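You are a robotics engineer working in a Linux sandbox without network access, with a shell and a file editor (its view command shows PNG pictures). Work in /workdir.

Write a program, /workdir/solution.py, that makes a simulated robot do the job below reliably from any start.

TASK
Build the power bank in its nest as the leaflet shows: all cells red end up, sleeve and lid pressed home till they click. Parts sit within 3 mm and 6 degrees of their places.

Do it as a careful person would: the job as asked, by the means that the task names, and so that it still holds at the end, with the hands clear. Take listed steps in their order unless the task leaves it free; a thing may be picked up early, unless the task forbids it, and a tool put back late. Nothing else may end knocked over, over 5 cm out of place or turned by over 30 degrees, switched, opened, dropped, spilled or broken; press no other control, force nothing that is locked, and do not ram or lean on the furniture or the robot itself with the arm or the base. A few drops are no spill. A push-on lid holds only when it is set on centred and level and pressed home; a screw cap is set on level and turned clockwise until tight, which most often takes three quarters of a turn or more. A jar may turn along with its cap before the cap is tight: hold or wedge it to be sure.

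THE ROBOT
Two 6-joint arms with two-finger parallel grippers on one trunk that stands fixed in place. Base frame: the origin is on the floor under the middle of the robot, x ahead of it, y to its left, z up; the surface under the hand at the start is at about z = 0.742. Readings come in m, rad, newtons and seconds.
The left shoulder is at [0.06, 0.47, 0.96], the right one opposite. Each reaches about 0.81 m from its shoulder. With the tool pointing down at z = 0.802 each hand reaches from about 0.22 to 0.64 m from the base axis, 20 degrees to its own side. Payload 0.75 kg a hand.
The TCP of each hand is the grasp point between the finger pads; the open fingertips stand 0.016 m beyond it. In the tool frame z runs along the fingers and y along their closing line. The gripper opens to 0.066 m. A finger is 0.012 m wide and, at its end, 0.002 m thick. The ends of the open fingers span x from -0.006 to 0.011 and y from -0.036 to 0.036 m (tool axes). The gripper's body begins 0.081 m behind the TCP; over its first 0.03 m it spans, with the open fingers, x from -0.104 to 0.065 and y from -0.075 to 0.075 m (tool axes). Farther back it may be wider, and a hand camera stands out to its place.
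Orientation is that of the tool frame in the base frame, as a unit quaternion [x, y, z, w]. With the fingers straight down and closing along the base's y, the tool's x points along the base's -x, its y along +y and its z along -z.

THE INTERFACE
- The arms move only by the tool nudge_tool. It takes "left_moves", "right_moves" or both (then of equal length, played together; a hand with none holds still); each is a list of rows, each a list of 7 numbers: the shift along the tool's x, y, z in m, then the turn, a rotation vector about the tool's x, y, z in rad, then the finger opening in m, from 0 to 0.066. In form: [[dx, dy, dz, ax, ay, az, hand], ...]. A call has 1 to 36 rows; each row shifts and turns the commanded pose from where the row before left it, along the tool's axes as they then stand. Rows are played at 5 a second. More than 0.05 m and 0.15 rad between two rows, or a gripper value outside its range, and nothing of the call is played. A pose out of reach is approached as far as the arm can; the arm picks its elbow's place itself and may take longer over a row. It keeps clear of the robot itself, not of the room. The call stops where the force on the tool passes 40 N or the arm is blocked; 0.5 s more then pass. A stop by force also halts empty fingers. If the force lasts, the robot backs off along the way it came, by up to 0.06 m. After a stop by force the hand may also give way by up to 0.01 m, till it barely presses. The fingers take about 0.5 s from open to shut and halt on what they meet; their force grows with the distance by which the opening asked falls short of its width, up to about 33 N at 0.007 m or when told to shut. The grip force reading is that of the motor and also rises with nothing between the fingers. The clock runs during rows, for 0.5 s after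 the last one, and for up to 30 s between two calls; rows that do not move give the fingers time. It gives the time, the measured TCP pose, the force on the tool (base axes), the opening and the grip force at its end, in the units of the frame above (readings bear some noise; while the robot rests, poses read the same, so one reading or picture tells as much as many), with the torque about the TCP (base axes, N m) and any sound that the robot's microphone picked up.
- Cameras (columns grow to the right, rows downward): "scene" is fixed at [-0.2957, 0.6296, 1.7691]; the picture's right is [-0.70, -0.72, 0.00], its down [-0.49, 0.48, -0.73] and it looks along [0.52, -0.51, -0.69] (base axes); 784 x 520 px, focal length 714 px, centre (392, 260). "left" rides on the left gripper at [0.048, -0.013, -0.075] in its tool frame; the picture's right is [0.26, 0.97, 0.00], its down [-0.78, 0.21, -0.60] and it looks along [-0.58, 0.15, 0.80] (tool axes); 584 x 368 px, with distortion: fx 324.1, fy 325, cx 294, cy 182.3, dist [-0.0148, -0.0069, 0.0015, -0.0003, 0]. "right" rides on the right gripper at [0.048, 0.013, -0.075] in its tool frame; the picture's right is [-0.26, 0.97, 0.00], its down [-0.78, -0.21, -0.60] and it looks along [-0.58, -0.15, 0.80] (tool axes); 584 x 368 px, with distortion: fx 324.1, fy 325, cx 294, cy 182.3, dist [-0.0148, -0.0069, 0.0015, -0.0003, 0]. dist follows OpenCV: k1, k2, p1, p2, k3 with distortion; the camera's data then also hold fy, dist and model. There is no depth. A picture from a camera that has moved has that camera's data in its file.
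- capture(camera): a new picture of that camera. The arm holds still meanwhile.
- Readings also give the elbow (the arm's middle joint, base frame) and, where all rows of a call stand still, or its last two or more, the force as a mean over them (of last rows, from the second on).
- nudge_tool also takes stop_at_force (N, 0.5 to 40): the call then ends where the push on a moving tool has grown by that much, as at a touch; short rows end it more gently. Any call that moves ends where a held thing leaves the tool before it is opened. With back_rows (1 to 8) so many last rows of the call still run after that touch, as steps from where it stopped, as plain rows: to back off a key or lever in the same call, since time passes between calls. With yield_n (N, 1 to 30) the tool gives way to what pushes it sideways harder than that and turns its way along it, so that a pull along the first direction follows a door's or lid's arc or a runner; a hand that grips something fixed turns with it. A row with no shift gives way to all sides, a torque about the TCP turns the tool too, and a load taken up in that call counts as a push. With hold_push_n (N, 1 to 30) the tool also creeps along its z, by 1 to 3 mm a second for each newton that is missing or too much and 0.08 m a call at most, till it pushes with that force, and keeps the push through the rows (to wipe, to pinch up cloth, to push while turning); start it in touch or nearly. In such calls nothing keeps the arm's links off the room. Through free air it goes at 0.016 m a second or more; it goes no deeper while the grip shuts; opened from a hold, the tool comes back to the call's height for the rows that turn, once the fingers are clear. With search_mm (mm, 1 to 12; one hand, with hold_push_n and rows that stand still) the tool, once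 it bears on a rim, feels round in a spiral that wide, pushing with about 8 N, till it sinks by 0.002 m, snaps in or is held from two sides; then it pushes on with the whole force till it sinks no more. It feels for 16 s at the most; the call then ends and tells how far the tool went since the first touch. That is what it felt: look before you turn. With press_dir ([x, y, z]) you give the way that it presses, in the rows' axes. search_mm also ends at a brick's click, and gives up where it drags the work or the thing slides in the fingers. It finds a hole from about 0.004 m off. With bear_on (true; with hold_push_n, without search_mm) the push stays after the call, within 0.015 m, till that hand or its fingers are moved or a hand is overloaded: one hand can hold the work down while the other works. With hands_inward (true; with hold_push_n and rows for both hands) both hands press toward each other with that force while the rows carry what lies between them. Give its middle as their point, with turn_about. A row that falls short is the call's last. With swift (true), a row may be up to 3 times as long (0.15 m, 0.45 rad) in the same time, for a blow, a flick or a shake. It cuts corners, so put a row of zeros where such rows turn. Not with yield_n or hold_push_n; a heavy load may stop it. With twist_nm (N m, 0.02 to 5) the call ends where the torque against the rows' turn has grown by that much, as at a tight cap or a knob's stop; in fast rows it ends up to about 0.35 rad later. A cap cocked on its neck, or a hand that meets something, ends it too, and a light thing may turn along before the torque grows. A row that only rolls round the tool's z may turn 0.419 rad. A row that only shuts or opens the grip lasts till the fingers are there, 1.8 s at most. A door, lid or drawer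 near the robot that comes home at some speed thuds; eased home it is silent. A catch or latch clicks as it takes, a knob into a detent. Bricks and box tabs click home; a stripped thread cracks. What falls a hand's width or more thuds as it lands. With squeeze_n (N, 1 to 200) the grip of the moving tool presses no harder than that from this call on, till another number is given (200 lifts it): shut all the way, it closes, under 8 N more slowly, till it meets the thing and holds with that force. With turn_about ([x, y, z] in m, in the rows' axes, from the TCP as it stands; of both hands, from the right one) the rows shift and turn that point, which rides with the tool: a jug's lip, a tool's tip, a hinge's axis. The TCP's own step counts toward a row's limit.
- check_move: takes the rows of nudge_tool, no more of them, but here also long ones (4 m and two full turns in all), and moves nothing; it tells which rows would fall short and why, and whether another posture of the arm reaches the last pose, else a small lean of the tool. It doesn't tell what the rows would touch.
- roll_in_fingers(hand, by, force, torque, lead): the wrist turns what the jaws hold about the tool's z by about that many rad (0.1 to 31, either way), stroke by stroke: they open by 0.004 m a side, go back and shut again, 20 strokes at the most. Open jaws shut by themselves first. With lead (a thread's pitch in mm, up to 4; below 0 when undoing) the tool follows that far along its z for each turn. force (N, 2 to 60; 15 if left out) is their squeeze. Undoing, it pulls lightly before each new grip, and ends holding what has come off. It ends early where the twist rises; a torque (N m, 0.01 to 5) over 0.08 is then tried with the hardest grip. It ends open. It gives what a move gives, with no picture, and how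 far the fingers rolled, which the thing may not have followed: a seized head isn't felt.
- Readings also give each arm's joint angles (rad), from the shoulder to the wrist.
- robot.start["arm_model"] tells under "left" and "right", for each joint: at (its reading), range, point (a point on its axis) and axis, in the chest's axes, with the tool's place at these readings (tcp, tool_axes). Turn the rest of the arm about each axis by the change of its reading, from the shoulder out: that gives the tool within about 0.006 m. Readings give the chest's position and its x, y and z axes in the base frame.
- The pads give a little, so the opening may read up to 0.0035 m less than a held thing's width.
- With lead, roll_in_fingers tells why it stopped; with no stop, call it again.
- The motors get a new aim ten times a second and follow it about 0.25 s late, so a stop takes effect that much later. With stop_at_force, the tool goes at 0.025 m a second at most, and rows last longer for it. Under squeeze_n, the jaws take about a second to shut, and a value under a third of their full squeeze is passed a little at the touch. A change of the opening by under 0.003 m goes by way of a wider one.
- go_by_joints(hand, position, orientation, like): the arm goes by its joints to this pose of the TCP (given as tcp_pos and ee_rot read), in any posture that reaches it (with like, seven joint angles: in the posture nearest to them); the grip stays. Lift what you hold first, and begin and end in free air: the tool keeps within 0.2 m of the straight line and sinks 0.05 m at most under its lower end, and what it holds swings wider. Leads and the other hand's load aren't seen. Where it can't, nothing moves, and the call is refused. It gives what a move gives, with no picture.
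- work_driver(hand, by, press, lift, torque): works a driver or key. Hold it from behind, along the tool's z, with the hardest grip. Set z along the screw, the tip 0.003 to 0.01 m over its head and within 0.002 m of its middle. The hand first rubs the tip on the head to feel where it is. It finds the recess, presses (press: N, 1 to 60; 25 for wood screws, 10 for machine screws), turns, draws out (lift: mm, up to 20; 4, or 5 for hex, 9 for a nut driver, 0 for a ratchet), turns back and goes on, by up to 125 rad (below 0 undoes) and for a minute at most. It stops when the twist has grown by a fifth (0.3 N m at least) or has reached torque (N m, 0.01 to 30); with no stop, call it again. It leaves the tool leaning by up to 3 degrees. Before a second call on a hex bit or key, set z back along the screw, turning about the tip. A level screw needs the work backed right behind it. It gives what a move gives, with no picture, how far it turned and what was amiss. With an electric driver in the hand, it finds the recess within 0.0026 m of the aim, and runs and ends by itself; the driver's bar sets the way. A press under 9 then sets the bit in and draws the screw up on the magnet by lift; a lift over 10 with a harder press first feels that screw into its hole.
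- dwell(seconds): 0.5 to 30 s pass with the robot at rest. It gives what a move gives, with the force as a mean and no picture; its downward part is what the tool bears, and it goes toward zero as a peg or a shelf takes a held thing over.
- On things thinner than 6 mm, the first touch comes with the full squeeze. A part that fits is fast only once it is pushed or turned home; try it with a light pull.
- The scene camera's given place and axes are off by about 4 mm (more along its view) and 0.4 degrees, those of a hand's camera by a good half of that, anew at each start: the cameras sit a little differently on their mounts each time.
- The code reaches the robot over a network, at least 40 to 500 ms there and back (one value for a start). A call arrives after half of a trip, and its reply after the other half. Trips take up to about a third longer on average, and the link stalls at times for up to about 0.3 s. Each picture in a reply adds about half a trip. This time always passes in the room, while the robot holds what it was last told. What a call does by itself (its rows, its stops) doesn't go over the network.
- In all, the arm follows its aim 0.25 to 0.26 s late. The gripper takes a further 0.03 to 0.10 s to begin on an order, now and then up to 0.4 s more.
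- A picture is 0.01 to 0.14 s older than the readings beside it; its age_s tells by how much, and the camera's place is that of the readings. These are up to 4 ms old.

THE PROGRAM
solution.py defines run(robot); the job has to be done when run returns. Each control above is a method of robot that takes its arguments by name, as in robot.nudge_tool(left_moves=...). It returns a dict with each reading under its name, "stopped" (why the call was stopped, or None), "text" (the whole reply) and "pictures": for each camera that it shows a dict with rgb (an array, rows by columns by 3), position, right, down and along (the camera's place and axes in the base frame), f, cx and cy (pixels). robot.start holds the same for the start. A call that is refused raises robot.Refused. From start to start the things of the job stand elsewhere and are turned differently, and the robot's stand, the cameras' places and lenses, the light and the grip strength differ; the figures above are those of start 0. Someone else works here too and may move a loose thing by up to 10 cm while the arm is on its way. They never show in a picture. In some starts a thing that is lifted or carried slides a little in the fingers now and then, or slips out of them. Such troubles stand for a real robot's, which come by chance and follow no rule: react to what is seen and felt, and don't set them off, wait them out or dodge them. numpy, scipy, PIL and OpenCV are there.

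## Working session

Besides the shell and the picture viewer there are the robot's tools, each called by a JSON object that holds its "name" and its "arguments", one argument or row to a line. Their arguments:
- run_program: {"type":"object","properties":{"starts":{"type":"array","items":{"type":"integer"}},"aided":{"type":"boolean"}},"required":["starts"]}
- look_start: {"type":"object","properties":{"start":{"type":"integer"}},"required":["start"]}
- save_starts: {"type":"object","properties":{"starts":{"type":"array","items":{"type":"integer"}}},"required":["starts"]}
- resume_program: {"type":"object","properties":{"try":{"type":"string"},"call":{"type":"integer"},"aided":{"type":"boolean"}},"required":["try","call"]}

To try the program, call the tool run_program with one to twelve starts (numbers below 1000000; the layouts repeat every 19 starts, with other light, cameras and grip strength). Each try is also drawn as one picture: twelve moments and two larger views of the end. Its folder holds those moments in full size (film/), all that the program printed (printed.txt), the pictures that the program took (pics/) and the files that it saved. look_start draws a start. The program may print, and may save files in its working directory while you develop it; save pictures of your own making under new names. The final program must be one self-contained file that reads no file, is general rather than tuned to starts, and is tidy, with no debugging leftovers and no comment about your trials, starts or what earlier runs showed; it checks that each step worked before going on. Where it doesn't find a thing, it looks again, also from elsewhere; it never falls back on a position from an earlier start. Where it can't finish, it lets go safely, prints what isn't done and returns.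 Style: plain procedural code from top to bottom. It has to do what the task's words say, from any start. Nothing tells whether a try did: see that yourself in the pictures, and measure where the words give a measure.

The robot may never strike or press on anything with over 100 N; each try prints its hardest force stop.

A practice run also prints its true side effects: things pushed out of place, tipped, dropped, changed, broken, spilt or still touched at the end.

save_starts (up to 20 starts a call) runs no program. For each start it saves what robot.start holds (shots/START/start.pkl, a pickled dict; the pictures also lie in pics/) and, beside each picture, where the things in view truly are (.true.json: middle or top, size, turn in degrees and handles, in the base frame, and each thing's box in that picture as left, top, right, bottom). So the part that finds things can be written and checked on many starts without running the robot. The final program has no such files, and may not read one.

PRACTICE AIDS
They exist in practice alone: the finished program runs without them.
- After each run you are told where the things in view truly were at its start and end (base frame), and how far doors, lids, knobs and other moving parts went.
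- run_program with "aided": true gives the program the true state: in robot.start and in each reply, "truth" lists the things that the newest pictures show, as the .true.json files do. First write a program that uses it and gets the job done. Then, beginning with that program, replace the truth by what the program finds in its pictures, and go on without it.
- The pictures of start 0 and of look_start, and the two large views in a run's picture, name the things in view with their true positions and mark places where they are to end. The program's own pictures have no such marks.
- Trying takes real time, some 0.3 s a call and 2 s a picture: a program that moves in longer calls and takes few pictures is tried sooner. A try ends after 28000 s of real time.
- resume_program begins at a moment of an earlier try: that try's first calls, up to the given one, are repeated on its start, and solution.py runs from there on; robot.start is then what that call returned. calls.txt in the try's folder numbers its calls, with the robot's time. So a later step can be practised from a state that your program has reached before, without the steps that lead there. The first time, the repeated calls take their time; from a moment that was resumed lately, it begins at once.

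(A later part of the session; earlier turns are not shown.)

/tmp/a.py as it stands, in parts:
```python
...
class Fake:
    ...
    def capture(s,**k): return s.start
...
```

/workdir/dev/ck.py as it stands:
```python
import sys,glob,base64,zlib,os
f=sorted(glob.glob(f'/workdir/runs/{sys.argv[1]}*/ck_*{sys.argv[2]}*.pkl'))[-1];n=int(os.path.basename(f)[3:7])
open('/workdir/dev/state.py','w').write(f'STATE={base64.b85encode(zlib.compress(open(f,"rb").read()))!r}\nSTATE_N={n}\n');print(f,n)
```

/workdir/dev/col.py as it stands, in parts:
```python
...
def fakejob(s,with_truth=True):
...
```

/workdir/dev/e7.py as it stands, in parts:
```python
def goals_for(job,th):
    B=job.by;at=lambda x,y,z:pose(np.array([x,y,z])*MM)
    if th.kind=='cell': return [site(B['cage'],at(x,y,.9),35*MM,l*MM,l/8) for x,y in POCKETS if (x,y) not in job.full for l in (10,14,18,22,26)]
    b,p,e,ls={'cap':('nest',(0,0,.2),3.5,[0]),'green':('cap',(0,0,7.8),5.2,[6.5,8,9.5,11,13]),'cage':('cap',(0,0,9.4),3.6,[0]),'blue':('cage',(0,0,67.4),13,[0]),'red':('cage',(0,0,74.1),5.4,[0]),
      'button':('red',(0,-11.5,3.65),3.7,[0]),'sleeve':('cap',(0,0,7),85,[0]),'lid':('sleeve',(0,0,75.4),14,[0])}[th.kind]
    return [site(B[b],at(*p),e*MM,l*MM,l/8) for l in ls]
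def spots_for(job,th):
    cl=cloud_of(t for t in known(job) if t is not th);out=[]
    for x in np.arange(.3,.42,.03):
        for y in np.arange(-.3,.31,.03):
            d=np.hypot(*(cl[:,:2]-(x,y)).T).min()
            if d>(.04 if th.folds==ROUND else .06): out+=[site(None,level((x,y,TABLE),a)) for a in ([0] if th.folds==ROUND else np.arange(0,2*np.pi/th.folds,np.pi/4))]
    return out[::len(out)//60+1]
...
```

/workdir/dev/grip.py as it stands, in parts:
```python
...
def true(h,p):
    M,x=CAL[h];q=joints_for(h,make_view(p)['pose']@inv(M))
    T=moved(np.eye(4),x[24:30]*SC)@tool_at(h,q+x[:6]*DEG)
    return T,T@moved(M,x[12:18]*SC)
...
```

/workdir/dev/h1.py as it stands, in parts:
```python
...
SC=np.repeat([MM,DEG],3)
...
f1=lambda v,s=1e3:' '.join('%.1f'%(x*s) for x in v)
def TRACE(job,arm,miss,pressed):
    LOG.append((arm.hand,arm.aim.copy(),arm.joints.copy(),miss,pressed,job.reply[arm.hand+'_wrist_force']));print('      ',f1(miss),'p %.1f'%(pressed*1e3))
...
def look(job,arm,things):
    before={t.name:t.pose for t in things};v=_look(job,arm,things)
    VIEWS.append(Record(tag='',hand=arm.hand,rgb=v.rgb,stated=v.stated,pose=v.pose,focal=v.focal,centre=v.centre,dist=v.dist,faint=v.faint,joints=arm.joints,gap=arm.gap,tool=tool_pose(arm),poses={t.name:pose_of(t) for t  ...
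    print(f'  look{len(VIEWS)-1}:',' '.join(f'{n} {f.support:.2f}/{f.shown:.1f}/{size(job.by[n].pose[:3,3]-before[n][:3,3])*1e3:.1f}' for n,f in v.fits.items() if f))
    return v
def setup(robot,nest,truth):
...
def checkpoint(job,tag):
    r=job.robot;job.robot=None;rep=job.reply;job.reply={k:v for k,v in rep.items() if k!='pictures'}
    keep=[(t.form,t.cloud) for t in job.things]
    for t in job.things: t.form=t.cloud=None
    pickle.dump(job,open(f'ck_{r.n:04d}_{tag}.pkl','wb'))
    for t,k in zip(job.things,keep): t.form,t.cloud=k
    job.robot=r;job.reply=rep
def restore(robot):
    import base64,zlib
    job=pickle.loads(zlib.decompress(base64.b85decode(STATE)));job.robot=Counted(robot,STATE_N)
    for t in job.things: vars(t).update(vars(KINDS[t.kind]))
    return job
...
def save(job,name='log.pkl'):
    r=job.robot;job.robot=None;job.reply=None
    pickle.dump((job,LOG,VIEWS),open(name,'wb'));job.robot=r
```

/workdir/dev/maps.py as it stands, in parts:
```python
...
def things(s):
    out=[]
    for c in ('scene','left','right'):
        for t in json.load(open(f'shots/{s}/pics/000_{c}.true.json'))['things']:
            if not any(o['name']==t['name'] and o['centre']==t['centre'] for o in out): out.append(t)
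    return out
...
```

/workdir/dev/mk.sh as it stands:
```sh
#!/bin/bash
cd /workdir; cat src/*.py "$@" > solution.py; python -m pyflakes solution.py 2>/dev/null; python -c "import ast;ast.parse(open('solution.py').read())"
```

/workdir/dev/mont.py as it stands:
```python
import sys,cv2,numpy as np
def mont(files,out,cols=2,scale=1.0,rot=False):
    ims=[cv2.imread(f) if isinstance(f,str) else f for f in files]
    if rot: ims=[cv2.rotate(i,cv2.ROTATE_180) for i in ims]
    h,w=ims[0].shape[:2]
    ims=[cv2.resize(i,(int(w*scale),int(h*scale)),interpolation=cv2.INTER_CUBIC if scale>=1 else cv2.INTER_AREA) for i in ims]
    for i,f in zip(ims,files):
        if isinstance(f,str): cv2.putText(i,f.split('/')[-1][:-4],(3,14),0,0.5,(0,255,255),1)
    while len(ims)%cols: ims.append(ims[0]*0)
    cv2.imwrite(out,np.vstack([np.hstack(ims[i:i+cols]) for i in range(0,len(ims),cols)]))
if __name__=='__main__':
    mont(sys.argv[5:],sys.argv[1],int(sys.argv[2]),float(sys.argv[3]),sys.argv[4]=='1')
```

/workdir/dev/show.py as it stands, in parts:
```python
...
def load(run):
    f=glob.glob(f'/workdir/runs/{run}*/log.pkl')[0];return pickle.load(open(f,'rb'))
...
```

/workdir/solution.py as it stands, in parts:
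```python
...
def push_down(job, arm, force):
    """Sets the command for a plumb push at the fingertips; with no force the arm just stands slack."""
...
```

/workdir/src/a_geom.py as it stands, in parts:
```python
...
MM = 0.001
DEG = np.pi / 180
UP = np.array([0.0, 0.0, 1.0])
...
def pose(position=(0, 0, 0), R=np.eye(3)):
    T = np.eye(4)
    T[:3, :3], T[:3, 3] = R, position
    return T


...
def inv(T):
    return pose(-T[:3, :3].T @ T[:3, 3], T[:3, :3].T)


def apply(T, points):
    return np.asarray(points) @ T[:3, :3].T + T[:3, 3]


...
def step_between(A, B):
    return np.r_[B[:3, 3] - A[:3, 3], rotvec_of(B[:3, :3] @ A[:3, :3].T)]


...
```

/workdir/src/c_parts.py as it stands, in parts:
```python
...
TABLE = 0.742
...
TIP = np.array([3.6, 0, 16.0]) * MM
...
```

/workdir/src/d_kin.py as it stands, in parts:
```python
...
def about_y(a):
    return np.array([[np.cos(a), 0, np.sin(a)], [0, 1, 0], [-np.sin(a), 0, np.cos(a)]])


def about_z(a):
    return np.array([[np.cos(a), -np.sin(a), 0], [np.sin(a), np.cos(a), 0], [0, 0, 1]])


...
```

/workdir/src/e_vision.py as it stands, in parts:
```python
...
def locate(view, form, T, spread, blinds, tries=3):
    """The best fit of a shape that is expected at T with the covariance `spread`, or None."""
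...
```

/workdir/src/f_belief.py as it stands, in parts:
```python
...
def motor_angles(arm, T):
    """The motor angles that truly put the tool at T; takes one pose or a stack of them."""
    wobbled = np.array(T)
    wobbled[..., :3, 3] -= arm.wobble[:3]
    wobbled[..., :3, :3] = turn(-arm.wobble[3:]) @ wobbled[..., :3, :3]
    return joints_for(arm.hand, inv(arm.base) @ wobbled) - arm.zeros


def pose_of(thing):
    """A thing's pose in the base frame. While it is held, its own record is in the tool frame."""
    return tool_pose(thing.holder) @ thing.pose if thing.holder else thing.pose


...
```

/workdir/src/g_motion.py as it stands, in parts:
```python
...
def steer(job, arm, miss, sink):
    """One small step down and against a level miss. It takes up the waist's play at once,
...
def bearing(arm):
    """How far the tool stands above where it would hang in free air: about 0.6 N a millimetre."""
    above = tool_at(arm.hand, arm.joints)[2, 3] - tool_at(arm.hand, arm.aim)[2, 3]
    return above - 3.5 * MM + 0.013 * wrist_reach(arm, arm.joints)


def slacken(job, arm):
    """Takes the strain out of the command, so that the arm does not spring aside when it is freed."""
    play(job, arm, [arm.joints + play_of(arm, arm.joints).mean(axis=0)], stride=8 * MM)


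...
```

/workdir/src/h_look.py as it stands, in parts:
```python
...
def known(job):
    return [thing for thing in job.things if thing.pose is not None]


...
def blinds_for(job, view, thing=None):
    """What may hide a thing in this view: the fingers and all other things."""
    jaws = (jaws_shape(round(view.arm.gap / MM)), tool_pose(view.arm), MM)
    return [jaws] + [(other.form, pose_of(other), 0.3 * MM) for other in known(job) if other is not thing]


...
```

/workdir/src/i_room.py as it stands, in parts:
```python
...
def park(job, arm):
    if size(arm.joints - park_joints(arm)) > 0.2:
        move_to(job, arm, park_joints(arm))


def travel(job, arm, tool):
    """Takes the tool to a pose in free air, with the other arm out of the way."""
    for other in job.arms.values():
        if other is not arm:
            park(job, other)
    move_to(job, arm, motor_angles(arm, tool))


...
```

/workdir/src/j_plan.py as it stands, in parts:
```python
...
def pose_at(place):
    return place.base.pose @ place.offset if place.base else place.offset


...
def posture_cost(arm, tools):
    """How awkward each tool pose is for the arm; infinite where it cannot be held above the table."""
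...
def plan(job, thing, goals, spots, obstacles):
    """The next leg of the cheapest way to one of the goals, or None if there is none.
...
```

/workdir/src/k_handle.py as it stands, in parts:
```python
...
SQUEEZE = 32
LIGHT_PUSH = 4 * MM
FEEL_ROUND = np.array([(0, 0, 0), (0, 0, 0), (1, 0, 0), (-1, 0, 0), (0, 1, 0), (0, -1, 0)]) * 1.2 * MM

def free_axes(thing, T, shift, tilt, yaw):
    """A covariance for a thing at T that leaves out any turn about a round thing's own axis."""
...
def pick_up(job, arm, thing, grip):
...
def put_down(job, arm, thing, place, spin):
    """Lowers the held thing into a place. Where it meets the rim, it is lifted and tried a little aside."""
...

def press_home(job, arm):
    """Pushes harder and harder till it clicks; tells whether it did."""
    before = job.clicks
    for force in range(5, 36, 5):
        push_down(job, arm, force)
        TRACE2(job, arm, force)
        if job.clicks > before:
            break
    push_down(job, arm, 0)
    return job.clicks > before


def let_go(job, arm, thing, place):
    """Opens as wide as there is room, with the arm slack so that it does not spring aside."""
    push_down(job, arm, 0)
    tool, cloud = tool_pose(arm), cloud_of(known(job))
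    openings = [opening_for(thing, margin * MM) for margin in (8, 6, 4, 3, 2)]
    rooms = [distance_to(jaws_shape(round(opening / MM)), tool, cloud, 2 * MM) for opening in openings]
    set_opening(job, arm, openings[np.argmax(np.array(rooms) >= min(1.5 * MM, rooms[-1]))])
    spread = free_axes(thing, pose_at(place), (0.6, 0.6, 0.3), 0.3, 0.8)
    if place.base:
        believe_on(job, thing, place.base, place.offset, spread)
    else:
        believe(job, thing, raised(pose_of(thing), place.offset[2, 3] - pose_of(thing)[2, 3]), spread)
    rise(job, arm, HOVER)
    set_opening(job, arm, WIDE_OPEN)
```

```bash
cd /workdir; ls shots/0 shots/0/pics; cat dev/col.py; cat dev/maps.py; cat dev/show.py; cat dev/lib.py; python -c "
import json
for t in json.load(open('shots/0/pics/000_scene.true.json')): print(t)
" | cut -c1-260
```

```text
shots/0:
pics
start.pkl

shots/0/pics:
000_left.json
000_left.png
000_left.true.json
000_right.json
000_right.png
000_right.true.json
000_scene.json
000_scene.png
000_scene.true.json
import sys
sys.path.insert(0,'/workdir/dev')
from lib import *
from maps import things as truth_things
NAMES={'bottom cap':'cap','green contact board':'green','cell cage':'cage','cell':'cell','blue contact board':'blue','red control board':'red','power button':'button','sleeve':'sleeve','port lid':'lid','cell stand':'stand','leaflet':'leaflet'}
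def fakejob(s,with_truth=True):
    st=pickle.load(open(f'/workdir/shots/{s}/start.pkl','rb'));job=Record(arms={},things=[],clicks=0)
    for i,h in enumerate(HANDS):
        q=joints_read(st,h);M=inv(tool_at(h,q))@view_of(st['pictures'][h]).stated
        job.arms[h]=Record(hand=h,slot=24*i,joints=q,zeros=np.zeros(6),mount=M,stated_mount=M,base=np.eye(4),wobble=np.zeros(6),aim=q,aim_known=False,opening=WIDE_OPEN,gap=WIDE_OPEN)
    job.robot=Record(capture=lambda camera:st)
    items=[]
    for t in truth_things(s) if with_truth else ():
        if t['name'] in NAMES and not(t['name']=='cell' and t['foot_top_z'][1]<.79):
            n=NAMES[t['name']];items.append((n,level([*t['centre'][:2],t['foot_top_z'][0]+(.0013 if n=='blue' else 0)],t['yaw']*DEG),spread_of((1,1,.5),(.3,.3,1 if n not in('cell','button') else 0.01))))
    job.spread=block_diag(ARM_SPREAD,ARM_SPREAD,np.zeros((6*len(items),)*2))
    for n,T,S in items:
        th=Record(name=n+str(len(job.things)),kind=n,pose=None,holder=None,slot=48+6*len(job.things),**vars(KINDS[n]));job.things.append(th);believe(job,th,T,S)
    return job
if __name__=='__main__':
  D=[]
  for s in range(19):
    job=fakejob(s)
    for arm in job.arms.values():
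        v=take_view(job,arm);track(job,v,Record(name='jaws',form=jaws_shape(66),pose=np.eye(4),holder=arm,slot=None,fair=.6),[]);got={}
        for k in ('stand','green','red','blue','cage','sleeve','lid','cap','cell','button','leaflet'):
            for t in job.things:
                if t.kind==k:
                    t.fair=.7;f=track(job,v,t,blinds_for(job,v,t))
                    if f and f.support>.6 and f.shown>.3: got[t.name]=t
        S={}
        def grab(k,P,bl):
            ok=unhidden(v,P,bl)
            if ok.any(): S.setdefault(k,[]).append(sample(v.rgb,project(v,P[ok])[None])[0])
        for t in got.values():
            c=t.cloud;mid=t.form['middle'];c=mid+(c-mid)*(.8 if t.kind!='sleeve' else 1)
            if t.kind=='cell':
                c=c[c[:,2]<.05];grab('ring',apply(t.pose,np.array([[np.cos(a)*.006,np.sin(a)*.006,.0645] for a in range(6)])),blinds_for(job,v,t))
            grab(t.kind,apply(t.pose,c),blinds_for(job,v,t))
        g=np.array([(x,y,.742) for x in np.arange(.3,.44,.01) for y in np.arange(-.35,.3,.01)]);grab('mat',g,[(f,T,.01) for f,T,_ in blinds_for(job,v)])
        g=np.array([(x,y,.742) for x in np.arange(.6,.66,.01) for y in np.arange(-.5,.4,.01)]);grab('table',g,[(f,T,.01) for f,T,_ in blinds_for(job,v)])
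        P=apply(tool_pose(arm),np.array([(x,k*(33+.3*(16-z)*.5),z) for k in (1,-1) for z in range(-45,0,2) for x in (-2,2,6,10)])*MM);grab('jaws',P,[])
        D.append((s,arm.hand,{k:np.vstack(x) for k,x in S.items()},v.rgb))
  pickle.dump(D,open('/workdir/dev/col.pkl','wb'))
import json,pickle,cv2,numpy as np,sys
sys.path.insert(0,'dev')
from mont import mont
N=pickle.load(open('dev/nests.pkl','rb'))
COL={'bottom cap':(60,60,60),'green contact board':(0,160,0),'cell cage':(200,0,200),'cell':(0,0,255),'blue contact board':(255,0,0),'power button':(0,140,255),'sleeve':(128,128,0),'port lid':(0,0,0),'cell stand':(150,150,150),'board rest':(150,200,200),'leaflet':(180,180,180),'red control board':(0,0,160)}
def things(s):
    out=[]
    for c in ('scene','left','right'):
        for t in json.load(open(f'shots/{s}/pics/000_{c}.true.json'))['things']:
            if not any(o['name']==t['name'] and o['centre']==t['centre'] for o in out): out.append(t)
    return out
if __name__=='__main__':
  ims=[]
  S=420
  for s in range(19):
    im=np.full((250,490,3),255,'u1')
    def px(p): return (int((0.52-p[1])*S),int((0.76-p[0])*S))
    def rect(c,l,w,yaw,col,th=1):
        a=np.radians(yaw);R=np.array([[np.cos(a),-np.sin(a)],[np.sin(a),np.cos(a)]])
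        P=[px(np.array(c[:2])+R@(np.array(k)*(l/2,w/2))) for k in ((1,1),(-1,1),(-1,-1),(1,-1))]
        cv2.polylines(im,[np.array(P)],True,col,th,cv2.LINE_AA)
    for y in (.47,-.47): cv2.circle(im,px((0.06,y)),int(0.6*S),(220,220,255),1)
    rect(N[s][:3,3],.11,.092,-90,(0,200,200),2)
    th=things(s)
    for t in th:
        if t['name'] not in COL: continue
        if t['name']=='cell' and t['tilt']>30: rect(t['centre'],.065,.018,t['yaw'],(255,100,0),2)
        elif t['name'] in('cell','power button'): cv2.circle(im,px(t['centre']),4,COL[t['name']],-1)
        else:
            rect(t['centre'],t['size'][0],t['size'][1],t['yaw'],COL[t['name']],1 if t['size'][0]>.1 else 2)
            if t['name'] in('bottom cap','port lid'): cv2.putText(im,t['name'].split()[1][0],np.array(px(t['centre']))+(-4,4),0,.4,(0,0,0))
    cv2.putText(im,f"{s} n={len([t for t in th if t['name'] in COL])}",(3,14),0,.5,(0,0,0));cv2.rectangle(im,(0,0),(489,249),(0,0,0))
    ims.append(im)
  mont(ims,'v/maps.png',4)
import sys
sys.path.insert(0,'/workdir/dev')
from lib import *
def load(run):
    f=glob.glob(f'/workdir/runs/{run}*/log.pkl')[0];return pickle.load(open(f,'rb'))
def show(run,idx,cols=3,px=580,names=None,crop=False):
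    job,LOG,V=load(run)[:3];forms={t.name:t.form for t in job.things};ims=[]
    for i in idx:
        v=V[i];it=[(forms[n],v.poses[n]) for n in (names or v.fits) if n in v.poses]
        im=overlay(v,it,[(jaws_shape(round(v.gap/MM)),v.tool,0)],box=None if crop else 'all',px=px)
        cv2.putText(im,f'{i} {v.tag}',(3,14),0,.5,(0,255,255));ims.append(im)
    mont(ims,'/workdir/v/a.png',cols)
if __name__=='__main__':
    show(sys.argv[1],eval(sys.argv[2]),int(sys.argv[3]),int(sys.argv[4]),sys.argv[5].split(',') if len(sys.argv)>5 and sys.argv[5] else None,len(sys.argv)>6)
import glob,pickle,json,time,sys,os
for _f in sorted(glob.glob('/workdir/src/*.py')): exec(compile(open(_f).read(),_f,'exec'))
sys.path.insert(0,'/workdir/dev')
from mont import mont
np.set_printoptions(precision=2,suppress=True,linewidth=200)
SC=np.repeat([MM,DEG],3)
def overlay(view,items,blinds=(),S=3,box=None,pad=12,px=520,gamma=0.8):
    im=cv2.resize((255*(view.rgb[:,:,::-1]/255)**gamma).astype('u1'),None,fx=S,fy=S,interpolation=cv2.INTER_CUBIC);U=[]
    for form,T in items:
        rows,_=visible_edges(view,form,T,[(f,t,0) for f,t in items if t is not T]+list(blinds));u=project(view,apply(T,rows[:,:3]))
        for p in u: cv2.circle(im,tuple(np.round(((p+.5)*S-.5)*8).astype(int)),9,(255,0,255),-1,cv2.LINE_AA,3)
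        U.append(u)
    if box=='all': return cv2.resize(im,None,fx=px/im.shape[1],fy=px/im.shape[1],interpolation=cv2.INTER_AREA)[::-1,::-1].copy()
    U=np.vstack(U)
    if box is None: c=(U.min(0)+U.max(0))/2;r=np.ptp(U,axis=0).max()/2+pad
    else: c,r=np.array(box[:2]),box[2]
    A=np.array([[-1,0,(c[0]+r)*S],[0,-1,(c[1]+r)*S]])*(px/(2*r*S))
    return cv2.warpAffine(im,A,(px,px),flags=cv2.INTER_AREA)
def bundle(build,par,free,views,Ts,iters=6,R=2.0):
    par=dict(par)
    for it in range(iters):
        form=build(par);forms=[build({**par,k:par[k]+1e-2}) for k in free]
        N=len(free)+6*len(views);H=np.eye(N)*1e-2;b=np.zeros(N);rs=[]
        for i,(v,T) in enumerate(zip(views,Ts)):
            eye=v.pose[:3,3];E=edges_seen_from(form,apply(inv(T),eye));P=apply(T,E[:,:3])
            ok=~hidden(form,T,eye,P)&unhidden(v,P,getattr(v,'blinds',()))
            u,n,mo=outline(v,E[ok],T)
            off,w=nearest_edges(v,u,n,E[ok,9],R);w=w*E[ok,10]/(1+(off/(R/3))**2)**2
            J=np.zeros((ok.sum(),N))
            for j,f in enumerate(forms):
                E2=edges_seen_from(f,apply(inv(T),eye))
                if len(E2)==len(E): J[:,j]=((project(v,apply(T,E2[ok,:3]))-u)*n).sum(1)/1e-2
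            J[:,len(free)+6*i:][:,:6]=np.einsum('ni,nij->nj',n,mo)
            H+=J.T@(J*w[:,None]);b+=J.T@(w*off);rs.append(np.sqrt((w*off**2).sum()/w.sum()))
        x=np.linalg.solve(H,b)
        for j,k in enumerate(free): par[k]+=x[j]
        Ts=[moved(T,x[len(free)+6*i:][:6]) for i,T in enumerate(Ts)]
    sd=np.sqrt(np.diag(np.linalg.inv(H)))*0.3
    print(', '.join(f'{k}={par[k]:.2f}'+(f'({sd[j]:.2f})' if sd[j]>.08 else '') for j,k in enumerate(free)),'rms',np.round(np.mean(rs),2))
    return par,Ts
time_s
things
```

View /workdir/start0/pics/000_scene.png

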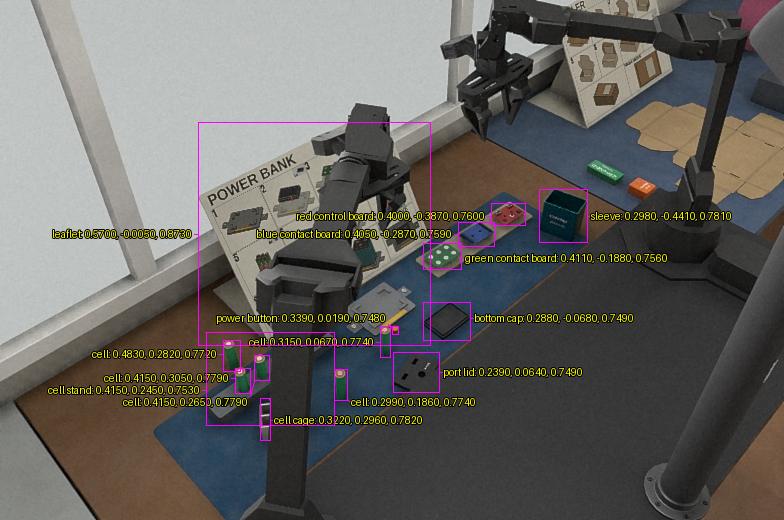

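```bash
cd /workdir; python dev/maps.py; python -c "
import sys;sys.path.insert(0,'dev')
from maps import things
for s in range(19):
    print(s,' '.join(f\"{t['name'].split()[0][:4]}({t['centre'][0]:.2f},{t['centre'][1]:.2f},{t['foot_top_z'][0]*1e3-740:.0f}{'L' if t['tilt']>20 else ''})\" for t in things(s) if t['name'] in ('cell','leaflet','cell stand','board rest','power button')), len(things(s)))
print(set(t['name'] for s in range(19) for t in things(s)))
"
```

```text
0 cell(0.48,0.28,0) cell(0.41,0.30,7) cell(0.41,0.27,7) cell(0.41,0.23,7) cell(0.30,0.19,2) cell(0.32,0.07,2) powe(0.34,0.02,2) leaf(0.57,-0.01,0) cell(0.41,0.24,2) 16
1 cell(0.26,0.27,2) cell(0.48,0.14,0) cell(0.32,0.16,2) cell(0.34,0.12,2) cell(0.28,0.07,2) cell(0.27,-0.06,2) leaf(0.57,-0.15,0) boar(0.41,-0.35,2) cell(0.41,0.14,2) 16
2 cell(0.38,0.34,2) cell(0.56,0.25,0) cell(0.47,0.21,7) cell(0.52,0.18,2) cell(0.35,0.04,2) cell(0.36,-0.14,2) powe(0.35,-0.19,2) cell(0.47,0.20,2) boar(0.47,-0.32,2) 16
3 cell(0.60,0.35,-4L) cell(0.45,0.31,2) cell(0.61,0.23,-4L) cell(0.52,0.16,7) cell(0.54,0.02,-2L) cell(0.50,-0.04,8) powe(0.43,-0.26,2) cell(0.52,0.18,2) boar(0.51,-0.33,2) leaf(0.67,-0.03,0) 16
4 cell(0.60,0.34,0) cell(0.47,0.30,7) cell(0.28,0.23,2) cell(0.39,0.19,2) cell(0.28,0.15,2) cell(0.30,-0.03,2) powe(0.32,-0.40,2) cell(0.47,0.24,2) boar(0.47,-0.31,2) 16
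5 cell(0.30,0.28,2) cell(0.30,0.23,2) cell(0.51,0.24,0) cell(0.41,0.17,7) cell(0.32,0.02,2) cell(0.30,-0.10,2) powe(0.30,-0.16,2) cell(0.41,0.20,2) leaf(0.57,-0.05,0) 16
6 cell(0.30,0.27,2) cell(0.63,0.29,0) cell(0.47,0.27,7) cell(0.47,0.23,7) cell(0.47,0.18,7) cell(0.33,0.06,2) powe(0.36,-0.00,2) cell(0.47,0.24,2) leaf(0.63,0.00,0) 16
7 cell(0.45,0.41,2) cell(0.55,0.34,-2L) cell(0.36,0.23,2) cell(0.47,0.20,7) cell(0.35,0.11,2) cell(0.40,0.08,2) powe(0.37,-0.23,2) boar(0.47,-0.27,2) cell(0.47,0.22,2) 16
8 cell(0.61,0.38,0) cell(0.34,0.31,2) cell(0.40,0.29,2) cell(0.46,0.21,7) cell(0.50,0.08,2) cell(0.31,0.04,2) cell(0.46,0.23,2) leaf(0.63,-0.01,0) boar(0.44,-0.25,2) 16
9 cell(0.58,0.35,0) cell(0.41,0.38,2) cell(0.50,0.26,7) cell(0.51,0.22,7) cell(0.34,0.12,2) cell(0.44,0.16,2) boar(0.50,-0.26,2) leaf(0.67,-0.06,0) cell(0.50,0.24,2) 16
10 cell(0.45,0.33,2) cell(0.52,0.21,7) cell(0.40,0.21,2) cell(0.52,0.13,7) cell(0.43,0.01,2) cell(0.37,-0.17,2) powe(0.43,-0.17,2) cell(0.52,0.15,2) leaf(0.68,-0.09,0) 16
11 cell(0.38,0.38,2) cell(0.38,0.25,2) cell(0.57,0.25,0) cell(0.34,0.15,2) cell(0.40,0.13,2) cell(0.33,0.04,2) powe(0.44,-0.09,2) boar(0.47,-0.31,2) cell(0.47,0.24,2) 16
12 cell(0.57,0.34,0) cell(0.36,0.34,2) cell(0.42,0.17,2) cell(0.48,0.20,7) cell(0.48,0.16,7) cell(0.31,-0.19,2) powe(0.31,-0.28,2) cell(0.48,0.22,2) boar(0.43,-0.30,2) 16
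13 cell(0.65,0.35,-4L) cell(0.60,0.19,2) cell(0.46,0.13,2) cell(0.55,0.17,7) cell(0.59,-0.03,0L) cell(0.41,-0.13,2) powe(0.49,-0.20,2) boar(0.56,-0.35,2) cell(0.55,0.19,2) 16
14 cell(0.34,0.38,2) cell(0.47,0.30,7) cell(0.33,0.20,2) cell(0.56,0.25,-4L) cell(0.33,0.15,2) cell(0.41,0.06,0L) powe(0.36,-0.18,2) cell(0.47,0.24,2) leaf(0.62,-0.01,0) 16
15 cell(0.38,0.25,2) cell(0.36,0.19,2) cell(0.51,0.23,7) cell(0.55,0.19,2) cell(0.34,0.11,2) cell(0.50,-0.03,8) powe(0.39,-0.17,2) cell(0.51,0.21,2) boar(0.52,-0.32,2) 16
16 cell(0.66,0.28,0) cell(0.40,0.29,2) cell(0.48,0.25,7) cell(0.30,0.23,2) cell(0.41,0.14,2) cell(0.29,-0.12,2) powe(0.29,0.06,2) cell(0.47,0.23,2) boar(0.42,-0.27,2) 16
17 cell(0.56,0.30,2) cell(0.64,0.24,0) cell(0.65,0.17,0) cell(0.42,0.06,2) cell(0.50,0.10,7) cell(0.41,-0.13,-2L) boar(0.51,-0.37,2) cell(0.50,0.16,2) leaf(0.68,-0.12,0) 16
18 cell(0.68,0.36,0) cell(0.64,0.29,0) cell(0.43,0.17,2) cell(0.50,0.18,2) cell(0.56,0.21,7) cell(0.41,0.11,2) powe(0.47,0.07,2) boar(0.56,-0.27,2) cell(0.56,0.27,2) 16
{'green contact board', 'port lid', 'cell stand', 'cell', 'leaflet', 'blue contact board', 'cell cage', 'sleeve', 'power button', 'board rest', 'red control board', 'bottom cap'}
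```

View /workdir/v/maps.png

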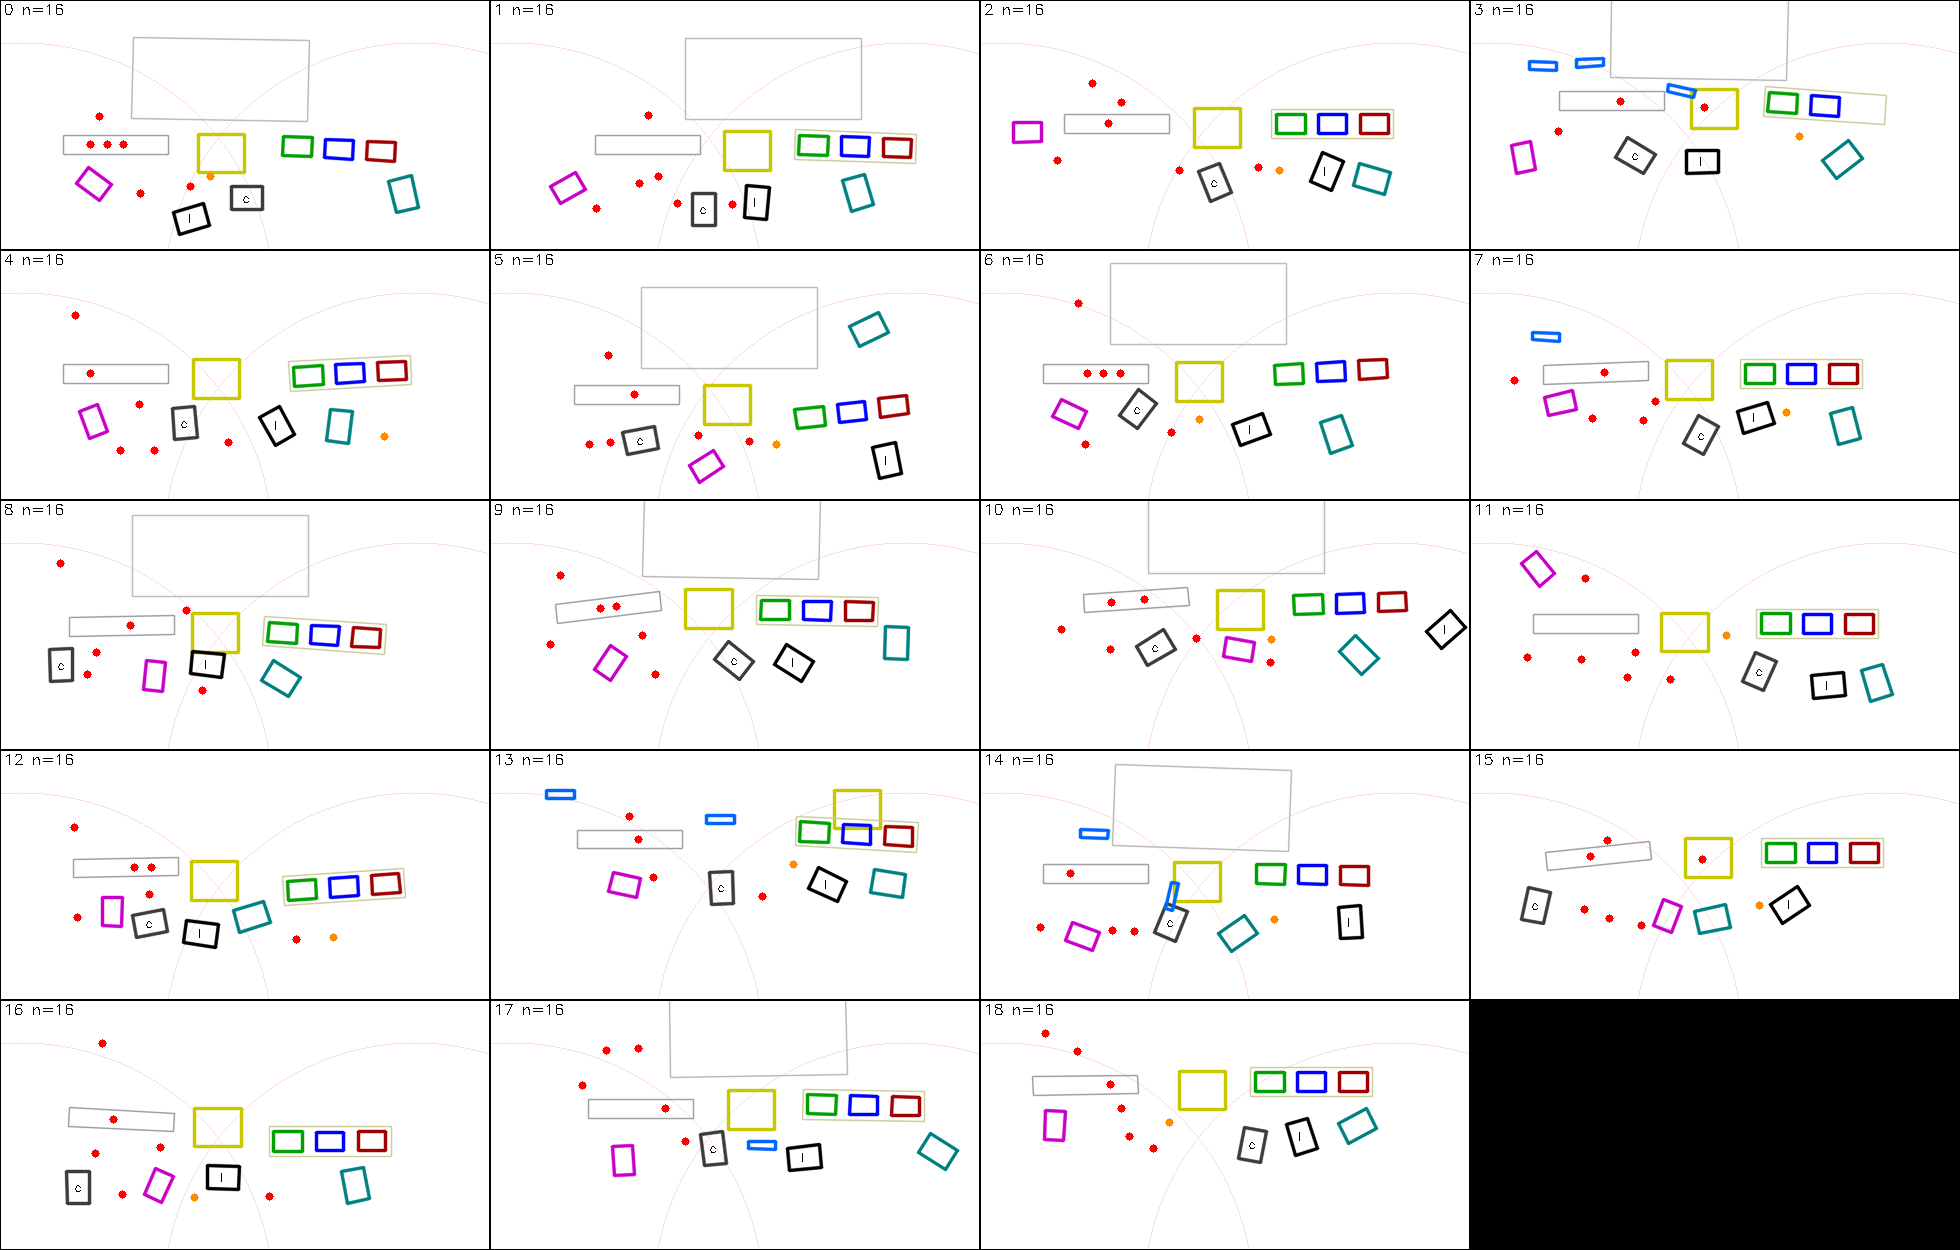

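```bash
cd /workdir; ls runs/018_start0/*.pkl runs/019_start0/*.pkl runs/020_start0/*.pkl; tail -40 runs/020_start0/printed.txt | cut -c1-200; python -c "
import sys;sys.path.insert(0,'dev')
from maps import things
print(sorted(set(round(t['tilt']) for s in range(19) for t in things(s) if t['name']=='cell')))
print([(s,t['name'],t['tilt']) for s in range(19) for t in things(s) if t['name']!='cell' and t['tilt']>1])
"
```

```text
runs/018_start0/ck_0018_cap.pkl
runs/018_start0/ck_0057_green.pkl
runs/018_start0/ck_0083_cage.pkl
runs/018_start0/ck_0153_cell0.pkl
runs/018_start0/ck_0190_cell1.pkl
runs/018_start0/ck_0228_cell2.pkl
runs/018_start0/ck_0265_cell3.pkl
runs/018_start0/ck_0302_cell4.pkl
runs/018_start0/ck_0338_cell5.pkl
runs/018_start0/ck_0370_blue.pkl
runs/018_start0/ck_0407_red.pkl
runs/018_start0/ck_0441_button.pkl
runs/018_start0/ck_0472_sleeve.pkl
runs/018_start0/ck_0527_presssleeve.pkl
runs/018_start0/log.pkl
runs/019_start0/log.pkl
runs/020_start0/log.pkl
   # 527 nudge_tool [("right joints allow a turn about the tool's z of", [0.698, -5.236])]
       -0.6 -1.7 0.2 p 3.9 
   # 528 nudge_tool [("right joints allow a turn about the tool's z of", [0.698, -5.236])]
       -0.4 -1.7 0.1 p 4.1 
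   # 529 nudge_tool [("right joints allow a turn about the tool's z of", [0.698, -5.236])]
       -0.4 -1.7 0.1 p 4.0 
taken
   # 531 nudge_tool [("right joints allow a turn about the tool's z of", [0.698, -5.236])]
8 399.3 1.5 811.4 [5.2, 5.4, 12.0]
   # 532 nudge_tool [("right joints allow a turn about the tool's z of", [0.698, -5.236])]
16 399.7 1.9 811.2 [1.9, 1.7, 18.8]
   # 533 nudge_tool [("right joints allow a turn about the tool's z of", [0.698, -5.236])]
24 400.4 2.6 810.4 [-1.7, -4.1, 28.0]
   # 534 nudge_tool [("right joints allow a turn about the tool's z of", [0.698, -5.236])]
30 401.1 3.3 809.5 [-5.9, -8.7, 32.7]
t: 857.3
left_tcp_pos: [0.2749, 0.4508, 1.0095]
left_ee_rot: [0.05, 0.996, -0.003, 0.069]
left_wrist_force: [0.4, -0.6, -0.6]
left_mean force: [0.36, -0.03, -0.03]
left_moment: [-0.02, 0.01, 0.04]
left_opening: 0.066
left_finger_force: 0.0
left_joint angles: [0.089, -0.56, 0.0, 2.26, 0.0, 1.306, -0.014]
left_elbow: [-0.049, 0.4799, 1.246]
right_tcp_pos: [0.4013, -0.0022, 0.8242]
right_ee_rot: [0.694, 0.698, 0.14, -0.109]
right_wrist_force: [-5.9, -8.7, 32.7]
right_mean force: [-5.88, -8.92, 30.44]
right_moment: [-0.36, 0.76, 0.26]
right_opening: 0.053
right_finger_force: 33.1
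right_joint angles: [0.876, 0.749, 0.0, 1.264, 0.257, 0.843, 2.297]
right_elbow: [0.219, -0.2802, 1.1388]
right joints allow a turn about the tool's z of: [0.698, -5.236]
chest position: [-0.0005, -0.0003, 0.9599]
chest axes: [[1.0, 0.0, 0.0007], [0.0, 1.0, 0.0004], [-0.0007, -0.0004, 1.0]]
   # 536 nudge_tool [("right joints allow a turn about the tool's z of", [0.698, -5.236])]
397.4 -0.3 815.4 [1.1, 2.3, -12.6]
  look6: sleeve 0.53/0.8/0.0 nest 1.00/0.0/0.0 cage 0.19/0.1/0.0 blue 0.13/0.1/0.0 red 0.35/0.8/0.0 button 0.32/1.0/0.0
[0, 81, 82, 90]
[(10, 'port lid', 2)]
```

```bash
cd /workdir; python - <<'E'
import re
s=open('src/k_handle.py').read()
a=s.index('def press_home');b=s.index('def let_go')
s=s[:a]+'''def press_home(job, arm, miss_of, clicks):
    """Pushes harder and harder till there have been more than `clicks` clicks; tells whether there were."""
    for _ in range(12):
        if job.clicks > clicks or bearing(arm) > HARD_PUSH:
            break
        steer(job, arm, miss_of(), 4 * MM)
        TRACE(job, arm, miss_of(), bearing(arm))
    return job.clicks > clicks


'''+s[b:]
s=s.replace("    push_down(job, arm, 0)\n    tool, cloud","    if not place.lift:\n        slacken(job, arm)\n    tool, cloud")
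s=s.replace("LIGHT_PUSH = 4 * MM\n","LIGHT_PUSH, HARD_PUSH = 4 * MM, 28 * MM\n")
open('src/k_handle.py','w').write(s)
E
cat > dev/e11.py <<'E'
exec_e7=None
def run(robot):
    job=restore(robot);B=job.by
    try:
        th=B['sleeve'];arm=th.holder;place=goals_for(job,th)[0]
        let_go(job,arm,th,place);job.built.append(th)
        look(job,arm,[th,job.nest])
        th=B['lid'];checkpoint(job,'lid')
        while 1:
            leg=plan(job,th,goals_for(job,th),spots_for(job,th),known(job));arm=leg.arm
            print('==',th.name,arm.hand,'cost %.1f'%leg.cost,'tilt %.0f'%(np.arccos(-leg.tool[2,2])/DEG),'camup',leg.tool[2,0]>0,'tip',f1(apply(leg.grip,TIP)),'lift',leg.place.lift,'final',leg.final)
            pick_up(job,arm,th,leg.grip);print('  held',f1(step_between(inv(leg.grip),th.pose)/SC,1),'gap',arm.gap)
            leg=plan(job,th,goals_for(job,th),spots_for(job,th),known(job)) or leg
            clicks=job.clicks;checkpoint(job,'lidheld')
            h=put_down(job,arm,th,leg.place,leg.spin);print('  at',f1(step_between(pose_at(leg.place)@leg.spin,pose_of(th))/SC,1),'lift',leg.place.lift)
            if leg.final:
                checkpoint(job,'lidpress')
                print(' click',press_home(job,arm,lambda:pose_at(leg.place)[:3,3]-pose_of(th)[:3,3],clicks))
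            let_go(job,arm,th,leg.place)
            v=look(job,arm,[B['sleeve'],th])
            f=locate(v,th.form,th.pose,free_axes(th,th.pose,2.5,3,2),blinds_for(job,v,th))
            if f: print('  loose %.2f'%f.support,f1(step_between(pose_at(leg.place),f.pose)/SC,1))
            if leg.final: break
        for arm in job.arms.values(): park(job,arm)
    finally: save(job)
E
python dev/ck.py 018 presssleeve; dev/mk.sh dev/h1.py dev/state.py dev/e7.py dev/e11.py
```

```text
/workdir/runs/018_start0/ck_0527_presssleeve.pkl 527
```

{"name": "resume_program", "arguments": {
  "try": "018_start0",
  "call": 527
}}

```text
start 0: the program ran to its end; ended at 914 s after 44 calls; force stops 0; side effects: none; picture: runs/021_start0/film.png
truly, at the start (base frame, m): bottom cap middle [0.288, -0.068, 0.749], turned 90.0 degrees; green contact board middle [0.411, -0.188, 0.756], turned -93.0 degrees; cell cage middle [0.322, 0.296, 0.782], turned 54.0 degrees; cell middle [0.483, 0.282, 0.772], turned -49.0 degrees; cell middle [0.415, 0.305, 0.779], turned -50.0 degrees; cell middle [0.415, 0.265, 0.779], turned -10.0 degrees; cell middle [0.415, 0.225, 0.779], turned 30.0 degrees; cell middle [0.299, 0.186, 0.774], turned -163.0 degrees; cell middle [0.315, 0.067, 0.774], turned 27.0 degrees; blue contact board middle [0.405, -0.287, 0.759], turned -93.0 degrees; red control board middle [0.4, -0.387, 0.76], turned -93.0 degrees; power button middle [0.339, 0.019, 0.748], turned 69.0 degrees; sleeve middle [0.298, -0.441, 0.781], turned -167.0 degrees; port lid middle [0.239, 0.064, 0.749], turned -74.0 degrees; leaflet middle [0.57, -0.005, 0.873], turned -91.0 degrees; cell stand middle [0.415, 0.245, 0.753], turned -90.0 degrees
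truly, at the end (base frame, m): bottom cap middle [0.4, 0.001, 0.755], turned -90.0 degrees; power button middle [0.388, 0.0, 0.84], turned 29.0 degrees; sleeve middle [0.4, 0.001, 0.795], turned 90.0 degrees; port lid middle [0.4, 0.001, 0.837], turned -90.0 degrees; board rest middle [0.405, -0.287, 0.748], turned -93.0 degrees; charger middle [0.243, -0.675, 0.753], turned -90.0 degrees; cable box middle [0.34, -0.675, 0.749], turned -92.0 degrees; cell stand middle [0.413, 0.246, 0.753], turned -90.0 degrees
  look0: sleeve 0.80/0.9/1.0 nest 0.96/0.2/0.0
== lid right cost 3.3 tilt 16 camup True tip 0.0 0.0 6.9 lift 0.0 final True
  look1: lid 0.88/1.0/0.5
  look2: lid 0.85/0.9/0.1
       0.4 1.7 -19.8 p -0.3
       1.2 4.4 -11.7 p -4.1
       0.2 2.5 -5.5 p -4.4
       1.2 0.5 -2.8 p -4.3
       1.1 0.3 -1.0 p -3.6
       0.9 -0.1 1.7 p -4.7
  look3: lid 0.68/0.8/1.7
  held 0.0 0.0 -1.6 -0.7 0.8 -0.3 gap 0.0532
  look4: lid 0.64/0.8/0.2
  look5: lid 0.72/0.8/0.1
       0.8 2.5 -30.0 p -0.6
       1.5 2.5 -23.2 p -2.8
       1.9 1.6 -18.3 p -5.2
  look6: lid 0.77/0.8/0.0 nest 1.00/0.1/0.0
       1.6 1.6 -18.6 p -4.9
       1.7 0.6 -16.1 p -4.9
       0.6 -0.8 -15.4 p -3.1
       0.2 -1.6 -13.7 p -2.3
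       -0.3 -2.1 -12.9 p -0.6
       0.6 -0.6 -8.2 p -2.8
       -0.8 -0.7 -6.5 p 0.1
       -0.0 -0.2 -2.5 p -0.2
       0.0 -0.3 -1.5 p 1.3
       -0.1 -0.7 -1.4 p 3.7
       -0.1 -0.8 -1.3 p 3.9
       -0.2 -0.9 -1.3 p 4.0
  at 0.2 0.9 1.3 0.0 0.1 0.1 lift 0.0
   heard snap
       -0.1 -0.9 -0.3 p 7.0
 click True
  look7: lid 0.76/0.9/0.4
  loose 0.75 -0.2 -0.1 0.2 -0.3 0.2 0.2
```

View /workdir/runs/021_start0/film.png

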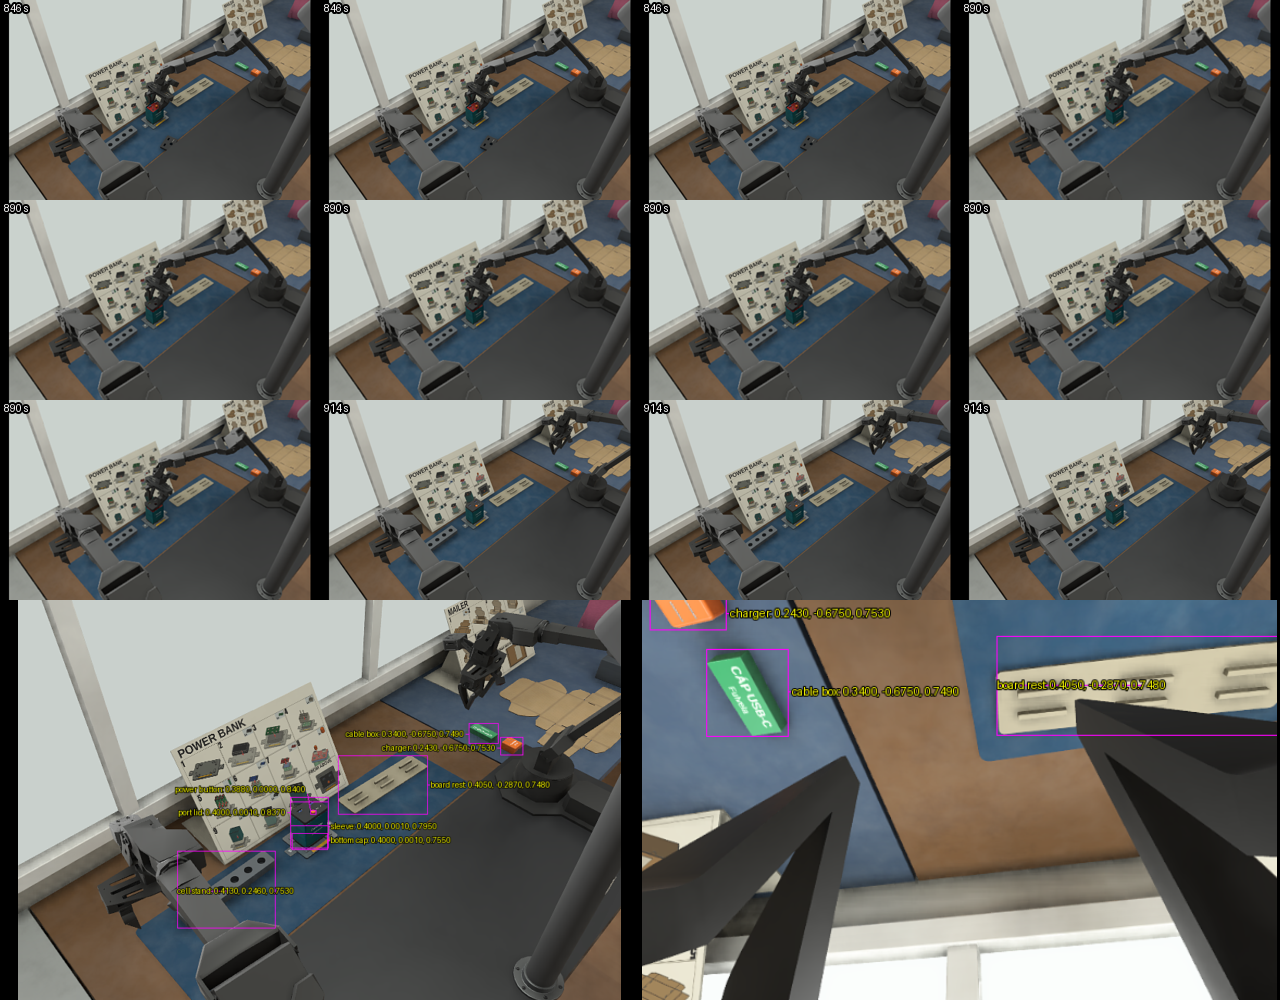

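```bash
cd /workdir; git add -A src dev/*.py >/dev/null 2>&1; git commit -qm "physical sequence works" ; cat > dev/e12.py <<'E'
def camera_toward(target, heading, slant, distance):
    R = about_z(heading) @ about_y(np.pi - slant - 17 * DEG) @ about_z(np.pi / 2)
    return pose(target - distance * about_z(heading) @ about_y(np.pi - slant) @ UP, R)
def run(robot):
    job=setup(robot,(0.40,0,0.2),[]);job.things=[];out=[]
    for hand,s in (('left',1),('right',-1)):
        arm=job.arms[hand]
        for (x,y),az,sl,d in (((.6,.1),-10,48,.55),((.42,.1),-15,33,.4),((.28,.08),-20,18,.35),((.3,.34),0,15,.35),((.43,.34),0,28,.37),((.59,.32),0,42,.42),((.38,.0),-55,30,.3)):
            T=camera_toward(np.array([x,y*s,TABLE]),az*s*DEG,sl*DEG,d)@inv(arm.mount)
            travel(job,arm,T)
            r=robot.capture(camera=hand)
            out.append((hand,{k:v for k,v in job.reply.items() if k!='pictures'},r['pictures'][hand]))
    pickle.dump((robot.start,out),open('survey.pkl','wb'))
E
dev/mk.sh dev/h1.py dev/e12.py; python - <<'E'
import sys;sys.path.insert(0,'/workdir/dev')
from lib import *
exec(open('dev/e12.py').read())
from col import fakejob
job=fakejob(0,False)
for hand,s in (('left',1),('right',-1)):
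        arm=job.arms[hand]
        for (x,y),az,sl,d in (((.6,.1),-10,48,.55),((.42,.1),-15,33,.4),((.28,.08),-20,18,.35),((.3,.34),0,15,.35),((.43,.34),0,28,.37),((.59,.32),0,42,.42),((.38,.0),-55,30,.3)):
            T=camera_toward(np.array([x,y*s,TABLE]),az*s*DEG,sl*DEG,d)@inv(arm.mount)
            print(T[:3,3],motor_angles(arm,T),posture_cost(arm,T))
E
```

```text
[0.27 0.16 1.07] [-1.18 -0.13  1.77  0.44  1.25 -0.84] 0.6716829367364472
[0.27 0.14 1.02] [-1.09  0.02  1.72  0.18  1.26 -0.61] 0.37677660486382714
[0.22 0.1  1.  ] [-1.15  0.18  1.55 -0.02  1.44 -0.53] 0.32816100311299473
[0.25 0.34 1.  ] [-0.56 -0.35  2.13 -0.04  1.44 -0.29] 0.2014916953237755
[0.32 0.34 1.  ] [-0.52 -0.3   2.09  0.08  1.23 -0.28] 0.252024782856738
[0.38 0.32 1.  ] [-0.55 -0.2   2.03  0.24  0.99 -0.39] 0.5166237506194981
[0.33 0.07 0.94] [-0.98  0.34  1.53  0.01  1.09  0.24] 0.4323710632520247
[ 0.28 -0.16  1.07] [ 1.18 -0.13  1.77 -0.44  1.25  0.84] 0.6720685508392306
[ 0.27 -0.14  1.02] [ 1.09  0.02  1.72 -0.18  1.25  0.61] 0.3769586234237502
[ 0.22 -0.1   1.  ] [1.15 0.18 1.55 0.02 1.43 0.54] 0.32764756475688916
[ 0.25 -0.34  1.  ] [ 0.56 -0.35  2.13  0.04  1.43  0.29] 0.2015396840650619
[ 0.32 -0.34  1.  ] [ 0.52 -0.3   2.09 -0.08  1.23  0.28] 0.2524148522433923
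[ 0.38 -0.32  1.  ] [ 0.55 -0.2   2.03 -0.24  0.98  0.39] 0.5176439296284714
[ 0.33 -0.07  0.94] [ 0.98  0.35  1.52 -0.    1.09 -0.24] 0.4333807346578713bash: git: command not found
```

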